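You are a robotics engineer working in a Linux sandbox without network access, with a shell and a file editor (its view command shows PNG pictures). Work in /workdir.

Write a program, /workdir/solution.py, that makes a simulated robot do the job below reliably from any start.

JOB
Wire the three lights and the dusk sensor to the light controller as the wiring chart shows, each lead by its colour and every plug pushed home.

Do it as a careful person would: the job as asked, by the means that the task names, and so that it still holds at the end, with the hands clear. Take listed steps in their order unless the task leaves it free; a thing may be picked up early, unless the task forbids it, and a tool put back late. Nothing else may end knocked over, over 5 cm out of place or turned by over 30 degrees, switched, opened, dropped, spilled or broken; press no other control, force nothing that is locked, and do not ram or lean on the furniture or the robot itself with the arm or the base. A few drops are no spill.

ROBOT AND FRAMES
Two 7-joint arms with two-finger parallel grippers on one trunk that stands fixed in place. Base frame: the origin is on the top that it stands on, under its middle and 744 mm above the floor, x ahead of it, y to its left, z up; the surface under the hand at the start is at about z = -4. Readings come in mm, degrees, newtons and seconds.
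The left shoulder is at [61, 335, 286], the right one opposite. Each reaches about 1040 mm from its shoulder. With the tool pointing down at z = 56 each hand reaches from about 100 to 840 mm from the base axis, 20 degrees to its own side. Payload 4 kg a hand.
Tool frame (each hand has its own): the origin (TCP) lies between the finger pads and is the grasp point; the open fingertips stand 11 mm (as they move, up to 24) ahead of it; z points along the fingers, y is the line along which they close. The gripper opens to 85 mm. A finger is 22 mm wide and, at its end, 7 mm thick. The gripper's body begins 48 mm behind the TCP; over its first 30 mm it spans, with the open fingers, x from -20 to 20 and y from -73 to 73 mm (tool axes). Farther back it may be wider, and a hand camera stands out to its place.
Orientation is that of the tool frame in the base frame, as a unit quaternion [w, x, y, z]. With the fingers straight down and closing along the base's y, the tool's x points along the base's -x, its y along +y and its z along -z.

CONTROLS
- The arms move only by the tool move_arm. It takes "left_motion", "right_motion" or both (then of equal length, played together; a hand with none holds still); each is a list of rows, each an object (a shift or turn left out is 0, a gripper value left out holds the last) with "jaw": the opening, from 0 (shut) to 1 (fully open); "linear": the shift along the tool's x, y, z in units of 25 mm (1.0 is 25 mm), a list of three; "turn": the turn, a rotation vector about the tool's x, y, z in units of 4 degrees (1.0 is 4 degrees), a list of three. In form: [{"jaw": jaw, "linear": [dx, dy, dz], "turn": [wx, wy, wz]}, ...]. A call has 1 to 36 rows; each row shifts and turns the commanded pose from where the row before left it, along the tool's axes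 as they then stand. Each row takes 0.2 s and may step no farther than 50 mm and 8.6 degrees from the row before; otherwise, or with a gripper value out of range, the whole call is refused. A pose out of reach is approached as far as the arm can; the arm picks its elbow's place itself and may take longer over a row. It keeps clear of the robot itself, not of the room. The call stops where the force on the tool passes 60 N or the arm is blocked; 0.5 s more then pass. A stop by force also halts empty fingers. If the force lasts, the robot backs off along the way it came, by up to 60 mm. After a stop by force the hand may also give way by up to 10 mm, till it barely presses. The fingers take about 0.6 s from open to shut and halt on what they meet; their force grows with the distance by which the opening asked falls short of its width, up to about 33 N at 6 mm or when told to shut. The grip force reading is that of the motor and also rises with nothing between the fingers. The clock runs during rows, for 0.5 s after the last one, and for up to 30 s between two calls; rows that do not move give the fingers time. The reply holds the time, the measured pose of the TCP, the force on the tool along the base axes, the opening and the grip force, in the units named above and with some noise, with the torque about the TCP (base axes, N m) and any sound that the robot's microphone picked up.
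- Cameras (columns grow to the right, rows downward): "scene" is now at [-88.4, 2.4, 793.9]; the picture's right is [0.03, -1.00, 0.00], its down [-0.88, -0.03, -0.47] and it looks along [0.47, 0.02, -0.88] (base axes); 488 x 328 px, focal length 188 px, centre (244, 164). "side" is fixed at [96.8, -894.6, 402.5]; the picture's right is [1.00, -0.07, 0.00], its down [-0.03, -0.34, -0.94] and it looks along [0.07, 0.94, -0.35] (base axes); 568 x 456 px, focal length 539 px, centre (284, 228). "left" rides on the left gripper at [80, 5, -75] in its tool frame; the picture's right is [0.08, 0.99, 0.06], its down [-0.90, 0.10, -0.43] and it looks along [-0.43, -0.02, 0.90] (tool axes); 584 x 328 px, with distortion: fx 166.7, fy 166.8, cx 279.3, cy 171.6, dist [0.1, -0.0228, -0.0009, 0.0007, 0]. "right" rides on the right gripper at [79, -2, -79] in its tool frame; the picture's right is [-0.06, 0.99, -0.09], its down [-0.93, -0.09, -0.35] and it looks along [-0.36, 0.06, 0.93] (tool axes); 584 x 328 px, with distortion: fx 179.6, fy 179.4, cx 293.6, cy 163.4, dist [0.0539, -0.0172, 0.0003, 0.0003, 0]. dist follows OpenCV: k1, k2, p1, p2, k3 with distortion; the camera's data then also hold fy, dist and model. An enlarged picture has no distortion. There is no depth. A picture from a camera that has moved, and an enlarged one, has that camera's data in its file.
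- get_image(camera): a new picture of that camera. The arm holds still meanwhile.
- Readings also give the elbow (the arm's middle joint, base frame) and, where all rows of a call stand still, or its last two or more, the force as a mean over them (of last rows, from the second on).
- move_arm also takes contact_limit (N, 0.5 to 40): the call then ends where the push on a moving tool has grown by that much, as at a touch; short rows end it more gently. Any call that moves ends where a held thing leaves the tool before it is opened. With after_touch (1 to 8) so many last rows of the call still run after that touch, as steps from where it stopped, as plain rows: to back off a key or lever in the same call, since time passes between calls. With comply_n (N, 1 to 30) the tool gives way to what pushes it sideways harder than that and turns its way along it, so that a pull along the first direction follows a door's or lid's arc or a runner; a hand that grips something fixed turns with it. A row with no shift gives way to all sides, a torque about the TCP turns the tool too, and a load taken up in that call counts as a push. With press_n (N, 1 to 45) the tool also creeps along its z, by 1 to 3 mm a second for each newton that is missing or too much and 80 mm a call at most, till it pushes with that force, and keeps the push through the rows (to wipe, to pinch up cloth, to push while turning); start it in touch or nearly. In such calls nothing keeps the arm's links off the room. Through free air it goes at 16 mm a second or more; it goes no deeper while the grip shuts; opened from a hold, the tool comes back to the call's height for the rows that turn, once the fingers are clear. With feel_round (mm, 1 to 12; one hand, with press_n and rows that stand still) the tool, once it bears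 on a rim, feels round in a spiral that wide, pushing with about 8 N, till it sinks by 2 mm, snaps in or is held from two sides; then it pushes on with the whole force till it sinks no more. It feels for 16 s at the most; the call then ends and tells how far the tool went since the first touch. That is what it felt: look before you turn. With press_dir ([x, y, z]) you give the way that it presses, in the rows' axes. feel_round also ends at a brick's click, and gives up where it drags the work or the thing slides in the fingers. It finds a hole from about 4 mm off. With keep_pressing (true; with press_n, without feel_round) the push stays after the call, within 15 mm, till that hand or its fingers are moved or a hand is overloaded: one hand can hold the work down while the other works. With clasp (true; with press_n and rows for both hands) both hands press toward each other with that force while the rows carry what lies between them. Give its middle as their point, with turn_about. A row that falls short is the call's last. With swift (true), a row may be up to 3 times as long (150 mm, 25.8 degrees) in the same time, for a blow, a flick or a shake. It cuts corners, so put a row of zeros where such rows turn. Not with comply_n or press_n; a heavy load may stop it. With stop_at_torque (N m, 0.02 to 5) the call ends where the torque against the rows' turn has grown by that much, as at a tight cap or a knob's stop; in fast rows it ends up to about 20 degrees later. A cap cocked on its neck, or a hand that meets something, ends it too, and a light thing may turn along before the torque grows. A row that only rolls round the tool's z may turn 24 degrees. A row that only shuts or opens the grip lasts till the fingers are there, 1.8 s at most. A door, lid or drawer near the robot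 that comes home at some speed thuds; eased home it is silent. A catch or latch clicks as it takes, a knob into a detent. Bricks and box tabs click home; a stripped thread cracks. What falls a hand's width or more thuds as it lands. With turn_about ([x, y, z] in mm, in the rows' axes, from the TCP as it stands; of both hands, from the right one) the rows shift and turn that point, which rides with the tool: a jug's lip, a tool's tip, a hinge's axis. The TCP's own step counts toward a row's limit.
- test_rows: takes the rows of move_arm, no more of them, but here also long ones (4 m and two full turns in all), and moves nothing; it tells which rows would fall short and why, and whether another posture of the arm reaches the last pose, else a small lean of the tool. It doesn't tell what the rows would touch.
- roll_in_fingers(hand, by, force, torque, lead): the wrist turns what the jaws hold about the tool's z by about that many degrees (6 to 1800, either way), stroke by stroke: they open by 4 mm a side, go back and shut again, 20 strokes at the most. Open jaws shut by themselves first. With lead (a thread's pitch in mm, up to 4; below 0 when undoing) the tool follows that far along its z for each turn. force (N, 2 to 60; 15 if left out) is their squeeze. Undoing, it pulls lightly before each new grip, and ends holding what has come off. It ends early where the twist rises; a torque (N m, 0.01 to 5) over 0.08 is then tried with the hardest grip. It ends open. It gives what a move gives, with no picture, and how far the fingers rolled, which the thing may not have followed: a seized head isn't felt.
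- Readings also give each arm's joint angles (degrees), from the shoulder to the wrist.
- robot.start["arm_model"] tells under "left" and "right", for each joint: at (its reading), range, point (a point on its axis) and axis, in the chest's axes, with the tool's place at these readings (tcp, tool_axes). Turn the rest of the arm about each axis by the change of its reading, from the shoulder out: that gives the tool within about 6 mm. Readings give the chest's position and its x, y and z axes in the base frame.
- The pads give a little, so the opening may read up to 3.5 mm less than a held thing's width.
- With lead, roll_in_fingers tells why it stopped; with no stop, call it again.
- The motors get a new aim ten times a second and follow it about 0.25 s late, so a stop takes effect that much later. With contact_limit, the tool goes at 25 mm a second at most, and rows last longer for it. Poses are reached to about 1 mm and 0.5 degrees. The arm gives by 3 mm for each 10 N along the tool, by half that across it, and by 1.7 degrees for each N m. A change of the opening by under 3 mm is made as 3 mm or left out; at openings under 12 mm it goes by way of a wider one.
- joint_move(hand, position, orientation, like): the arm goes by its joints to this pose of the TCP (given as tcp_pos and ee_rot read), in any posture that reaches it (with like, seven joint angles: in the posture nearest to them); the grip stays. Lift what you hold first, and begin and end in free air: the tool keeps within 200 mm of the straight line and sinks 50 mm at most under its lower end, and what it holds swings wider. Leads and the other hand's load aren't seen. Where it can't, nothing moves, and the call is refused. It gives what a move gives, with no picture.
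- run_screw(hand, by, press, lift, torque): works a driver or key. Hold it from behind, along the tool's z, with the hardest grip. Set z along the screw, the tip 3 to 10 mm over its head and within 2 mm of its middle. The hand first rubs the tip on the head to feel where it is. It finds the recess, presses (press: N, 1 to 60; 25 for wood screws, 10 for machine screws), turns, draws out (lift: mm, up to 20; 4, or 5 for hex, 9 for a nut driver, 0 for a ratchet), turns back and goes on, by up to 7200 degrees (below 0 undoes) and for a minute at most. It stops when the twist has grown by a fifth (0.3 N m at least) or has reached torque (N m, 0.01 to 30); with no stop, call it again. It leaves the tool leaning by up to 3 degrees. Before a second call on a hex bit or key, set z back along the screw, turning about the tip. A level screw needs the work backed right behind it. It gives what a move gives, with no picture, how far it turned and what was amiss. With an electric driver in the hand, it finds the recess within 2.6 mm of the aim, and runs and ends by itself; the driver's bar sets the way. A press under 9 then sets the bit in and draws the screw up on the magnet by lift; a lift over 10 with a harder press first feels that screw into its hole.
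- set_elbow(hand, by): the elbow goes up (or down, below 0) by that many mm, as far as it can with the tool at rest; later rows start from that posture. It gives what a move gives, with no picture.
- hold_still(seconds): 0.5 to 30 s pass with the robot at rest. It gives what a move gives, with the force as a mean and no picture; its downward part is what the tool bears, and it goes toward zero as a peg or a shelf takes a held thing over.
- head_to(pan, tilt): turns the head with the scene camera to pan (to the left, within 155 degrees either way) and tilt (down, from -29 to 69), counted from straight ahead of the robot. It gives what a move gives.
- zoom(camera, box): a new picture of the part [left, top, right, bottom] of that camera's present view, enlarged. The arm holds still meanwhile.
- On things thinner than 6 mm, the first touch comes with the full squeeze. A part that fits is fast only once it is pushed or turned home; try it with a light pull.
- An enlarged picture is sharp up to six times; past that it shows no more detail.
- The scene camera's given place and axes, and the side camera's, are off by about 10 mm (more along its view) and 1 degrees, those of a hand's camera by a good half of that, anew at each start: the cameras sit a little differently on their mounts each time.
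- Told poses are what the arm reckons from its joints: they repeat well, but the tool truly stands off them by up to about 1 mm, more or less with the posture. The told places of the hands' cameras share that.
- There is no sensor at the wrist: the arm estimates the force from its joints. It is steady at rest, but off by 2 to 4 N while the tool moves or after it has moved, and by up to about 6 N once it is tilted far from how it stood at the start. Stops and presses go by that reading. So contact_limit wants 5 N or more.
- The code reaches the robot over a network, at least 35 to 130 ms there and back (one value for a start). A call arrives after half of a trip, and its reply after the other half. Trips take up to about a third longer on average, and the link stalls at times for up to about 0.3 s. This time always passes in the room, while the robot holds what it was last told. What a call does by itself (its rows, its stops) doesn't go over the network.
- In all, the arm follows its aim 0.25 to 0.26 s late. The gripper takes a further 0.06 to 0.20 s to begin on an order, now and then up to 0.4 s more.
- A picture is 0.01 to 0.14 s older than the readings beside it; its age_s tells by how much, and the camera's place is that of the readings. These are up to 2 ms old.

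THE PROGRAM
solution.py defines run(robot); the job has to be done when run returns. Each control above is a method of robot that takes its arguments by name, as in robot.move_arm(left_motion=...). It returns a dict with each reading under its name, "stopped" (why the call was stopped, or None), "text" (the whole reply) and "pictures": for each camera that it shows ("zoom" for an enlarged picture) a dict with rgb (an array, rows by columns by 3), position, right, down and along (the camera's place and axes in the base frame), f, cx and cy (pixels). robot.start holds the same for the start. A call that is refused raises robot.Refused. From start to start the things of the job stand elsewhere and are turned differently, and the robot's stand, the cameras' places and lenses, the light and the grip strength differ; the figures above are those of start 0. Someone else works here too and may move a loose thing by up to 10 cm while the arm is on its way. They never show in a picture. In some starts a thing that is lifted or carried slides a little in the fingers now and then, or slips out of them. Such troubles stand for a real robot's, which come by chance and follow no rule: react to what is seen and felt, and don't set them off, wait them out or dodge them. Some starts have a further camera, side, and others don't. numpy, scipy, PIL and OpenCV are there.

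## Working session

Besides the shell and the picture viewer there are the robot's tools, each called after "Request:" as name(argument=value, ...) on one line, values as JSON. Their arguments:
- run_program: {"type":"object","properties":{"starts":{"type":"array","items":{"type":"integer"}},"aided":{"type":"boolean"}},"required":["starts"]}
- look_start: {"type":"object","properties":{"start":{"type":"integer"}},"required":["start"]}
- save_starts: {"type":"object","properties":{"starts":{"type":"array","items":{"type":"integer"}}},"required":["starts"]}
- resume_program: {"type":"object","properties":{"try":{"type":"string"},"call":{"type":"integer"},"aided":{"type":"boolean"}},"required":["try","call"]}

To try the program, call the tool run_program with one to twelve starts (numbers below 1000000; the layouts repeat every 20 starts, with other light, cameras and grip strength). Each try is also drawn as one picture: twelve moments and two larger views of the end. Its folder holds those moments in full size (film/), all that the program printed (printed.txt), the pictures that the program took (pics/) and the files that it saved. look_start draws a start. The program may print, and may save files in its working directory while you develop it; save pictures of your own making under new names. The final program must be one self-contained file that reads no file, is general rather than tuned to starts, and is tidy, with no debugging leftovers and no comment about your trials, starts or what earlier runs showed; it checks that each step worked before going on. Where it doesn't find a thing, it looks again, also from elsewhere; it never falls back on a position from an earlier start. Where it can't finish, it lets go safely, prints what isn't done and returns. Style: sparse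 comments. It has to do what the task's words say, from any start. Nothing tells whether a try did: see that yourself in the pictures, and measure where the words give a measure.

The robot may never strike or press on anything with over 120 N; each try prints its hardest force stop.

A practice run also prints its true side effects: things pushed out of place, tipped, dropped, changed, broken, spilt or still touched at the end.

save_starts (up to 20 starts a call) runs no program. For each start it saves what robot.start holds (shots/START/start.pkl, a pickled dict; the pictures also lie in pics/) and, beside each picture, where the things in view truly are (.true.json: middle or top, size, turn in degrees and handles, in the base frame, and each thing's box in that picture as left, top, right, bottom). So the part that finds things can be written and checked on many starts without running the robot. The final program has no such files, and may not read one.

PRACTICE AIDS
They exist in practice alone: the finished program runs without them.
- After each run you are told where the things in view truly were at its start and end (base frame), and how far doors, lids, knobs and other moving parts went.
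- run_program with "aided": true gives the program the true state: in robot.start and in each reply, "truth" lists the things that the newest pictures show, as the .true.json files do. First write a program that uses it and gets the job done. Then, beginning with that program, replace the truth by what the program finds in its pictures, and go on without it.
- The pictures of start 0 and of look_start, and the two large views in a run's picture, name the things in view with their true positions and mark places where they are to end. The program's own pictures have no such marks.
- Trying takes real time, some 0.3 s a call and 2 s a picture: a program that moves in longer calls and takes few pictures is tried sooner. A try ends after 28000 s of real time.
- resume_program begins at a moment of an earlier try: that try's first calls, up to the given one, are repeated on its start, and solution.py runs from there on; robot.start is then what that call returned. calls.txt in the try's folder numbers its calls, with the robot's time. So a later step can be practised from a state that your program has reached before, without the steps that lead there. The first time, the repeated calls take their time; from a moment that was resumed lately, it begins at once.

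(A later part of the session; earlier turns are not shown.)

View /workdir/runs/040_start721/film.png

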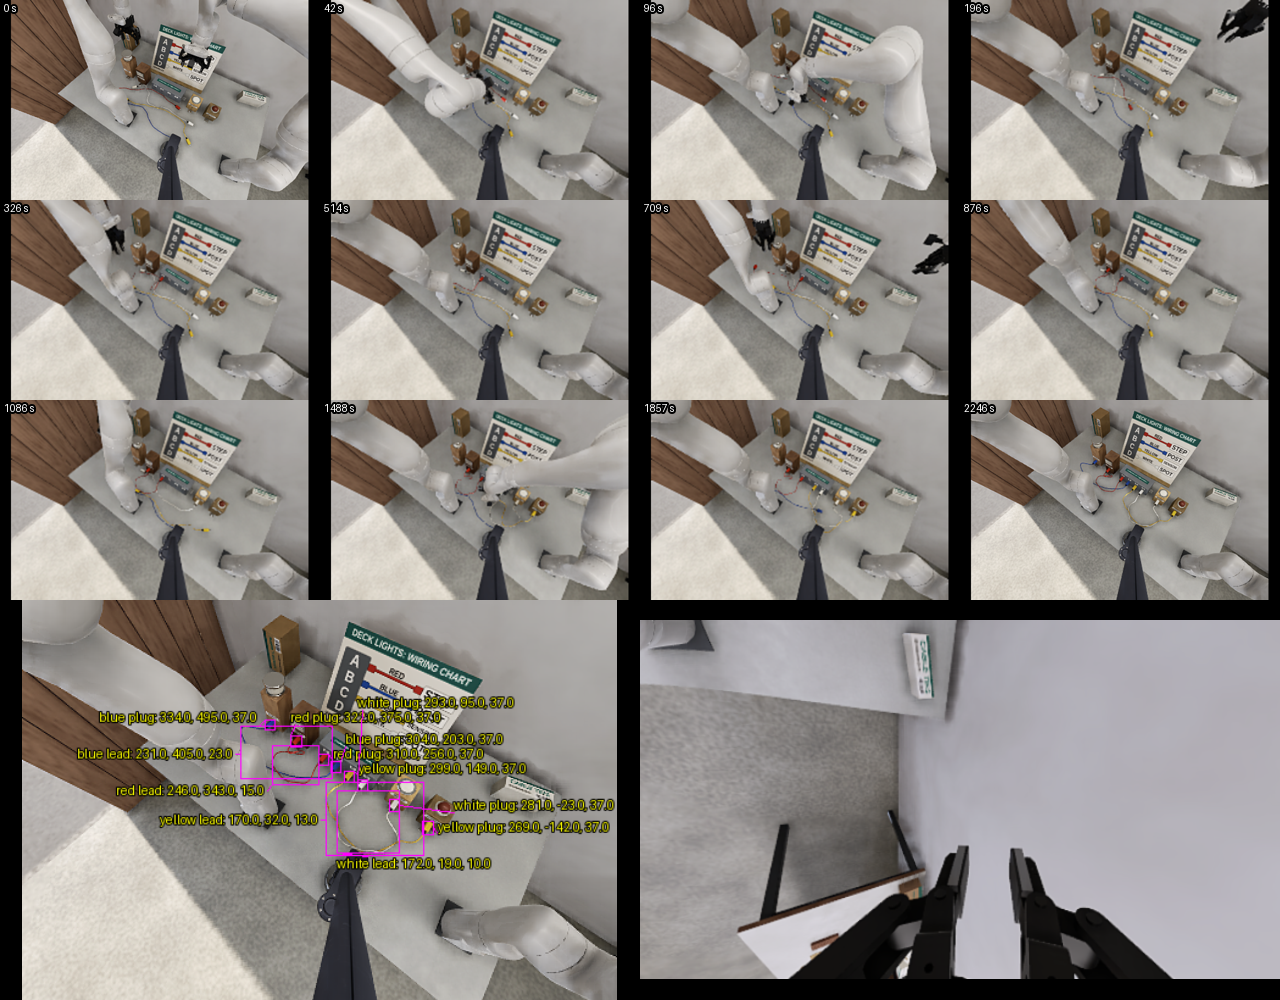

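```bash
cd /workdir; python3 - <<'EOF'
import cv2,glob
f=glob.glob('runs/040_start721/film/*709s.png')[0]; im=cv2.imread(f); h,w=im.shape[:2]
cv2.imwrite('dev/m1.png',cv2.resize(im[:int(h*.7),int(w*.25):int(w*.75)],None,fx=900/(w*.5),fy=900/(w*.5),interpolation=cv2.INTER_CUBIC))
EOF
awk '$2>660 && $2<725' runs/040_start721/calls.txt | awk '{print $1":"$2":"$4}' | paste -sd' '
```

```text
424:661.3:move_arm 425:663.9:move_arm 426:665.2:move_arm 427:666.4:move_arm 428:667.3:move_arm 429:668.7:move_arm 430:670.9:move_arm 431:672.0:move_arm 432:673.2:move_arm 433:674.3:move_arm 434:675.5:move_arm 435:676.6:move_arm 436:677.8:move_arm 437:680.3:move_arm 438:681.5:move_arm 439:684.8:move_arm 440:688.2:move_arm 441:691.5:move_arm 442:694.9:move_arm 443:697.7:joint_move 444:697.8:zoom 445:697.8:zoom 446:697.9:zoom 447:697.9:zoom 448:698.0:zoom 449:698.0:zoom 450:698.1:zoom 451:698.1:zoom 452:698.2:zoom 453:698.2:zoom 454:698.3:zoom 455:698.3:zoom 456:698.4:zoom 457:702.6:joint_move 458:702.6:zoom 459:702.7:zoom 460:702.7:zoom 461:709.1:joint_move 462:711.9:joint_move 463:711.9:zoom 464:712.0:zoom 465:716.2:joint_move 466:718.6:joint_move 467:721.6:joint_move
```

View /workdir/dev/m1.png

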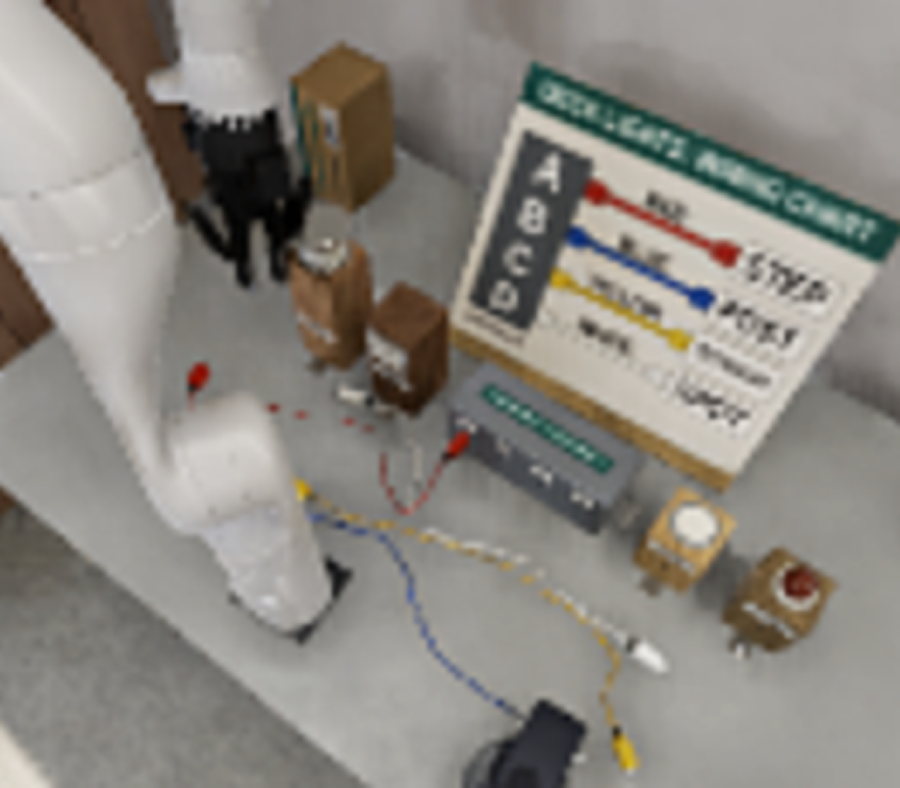

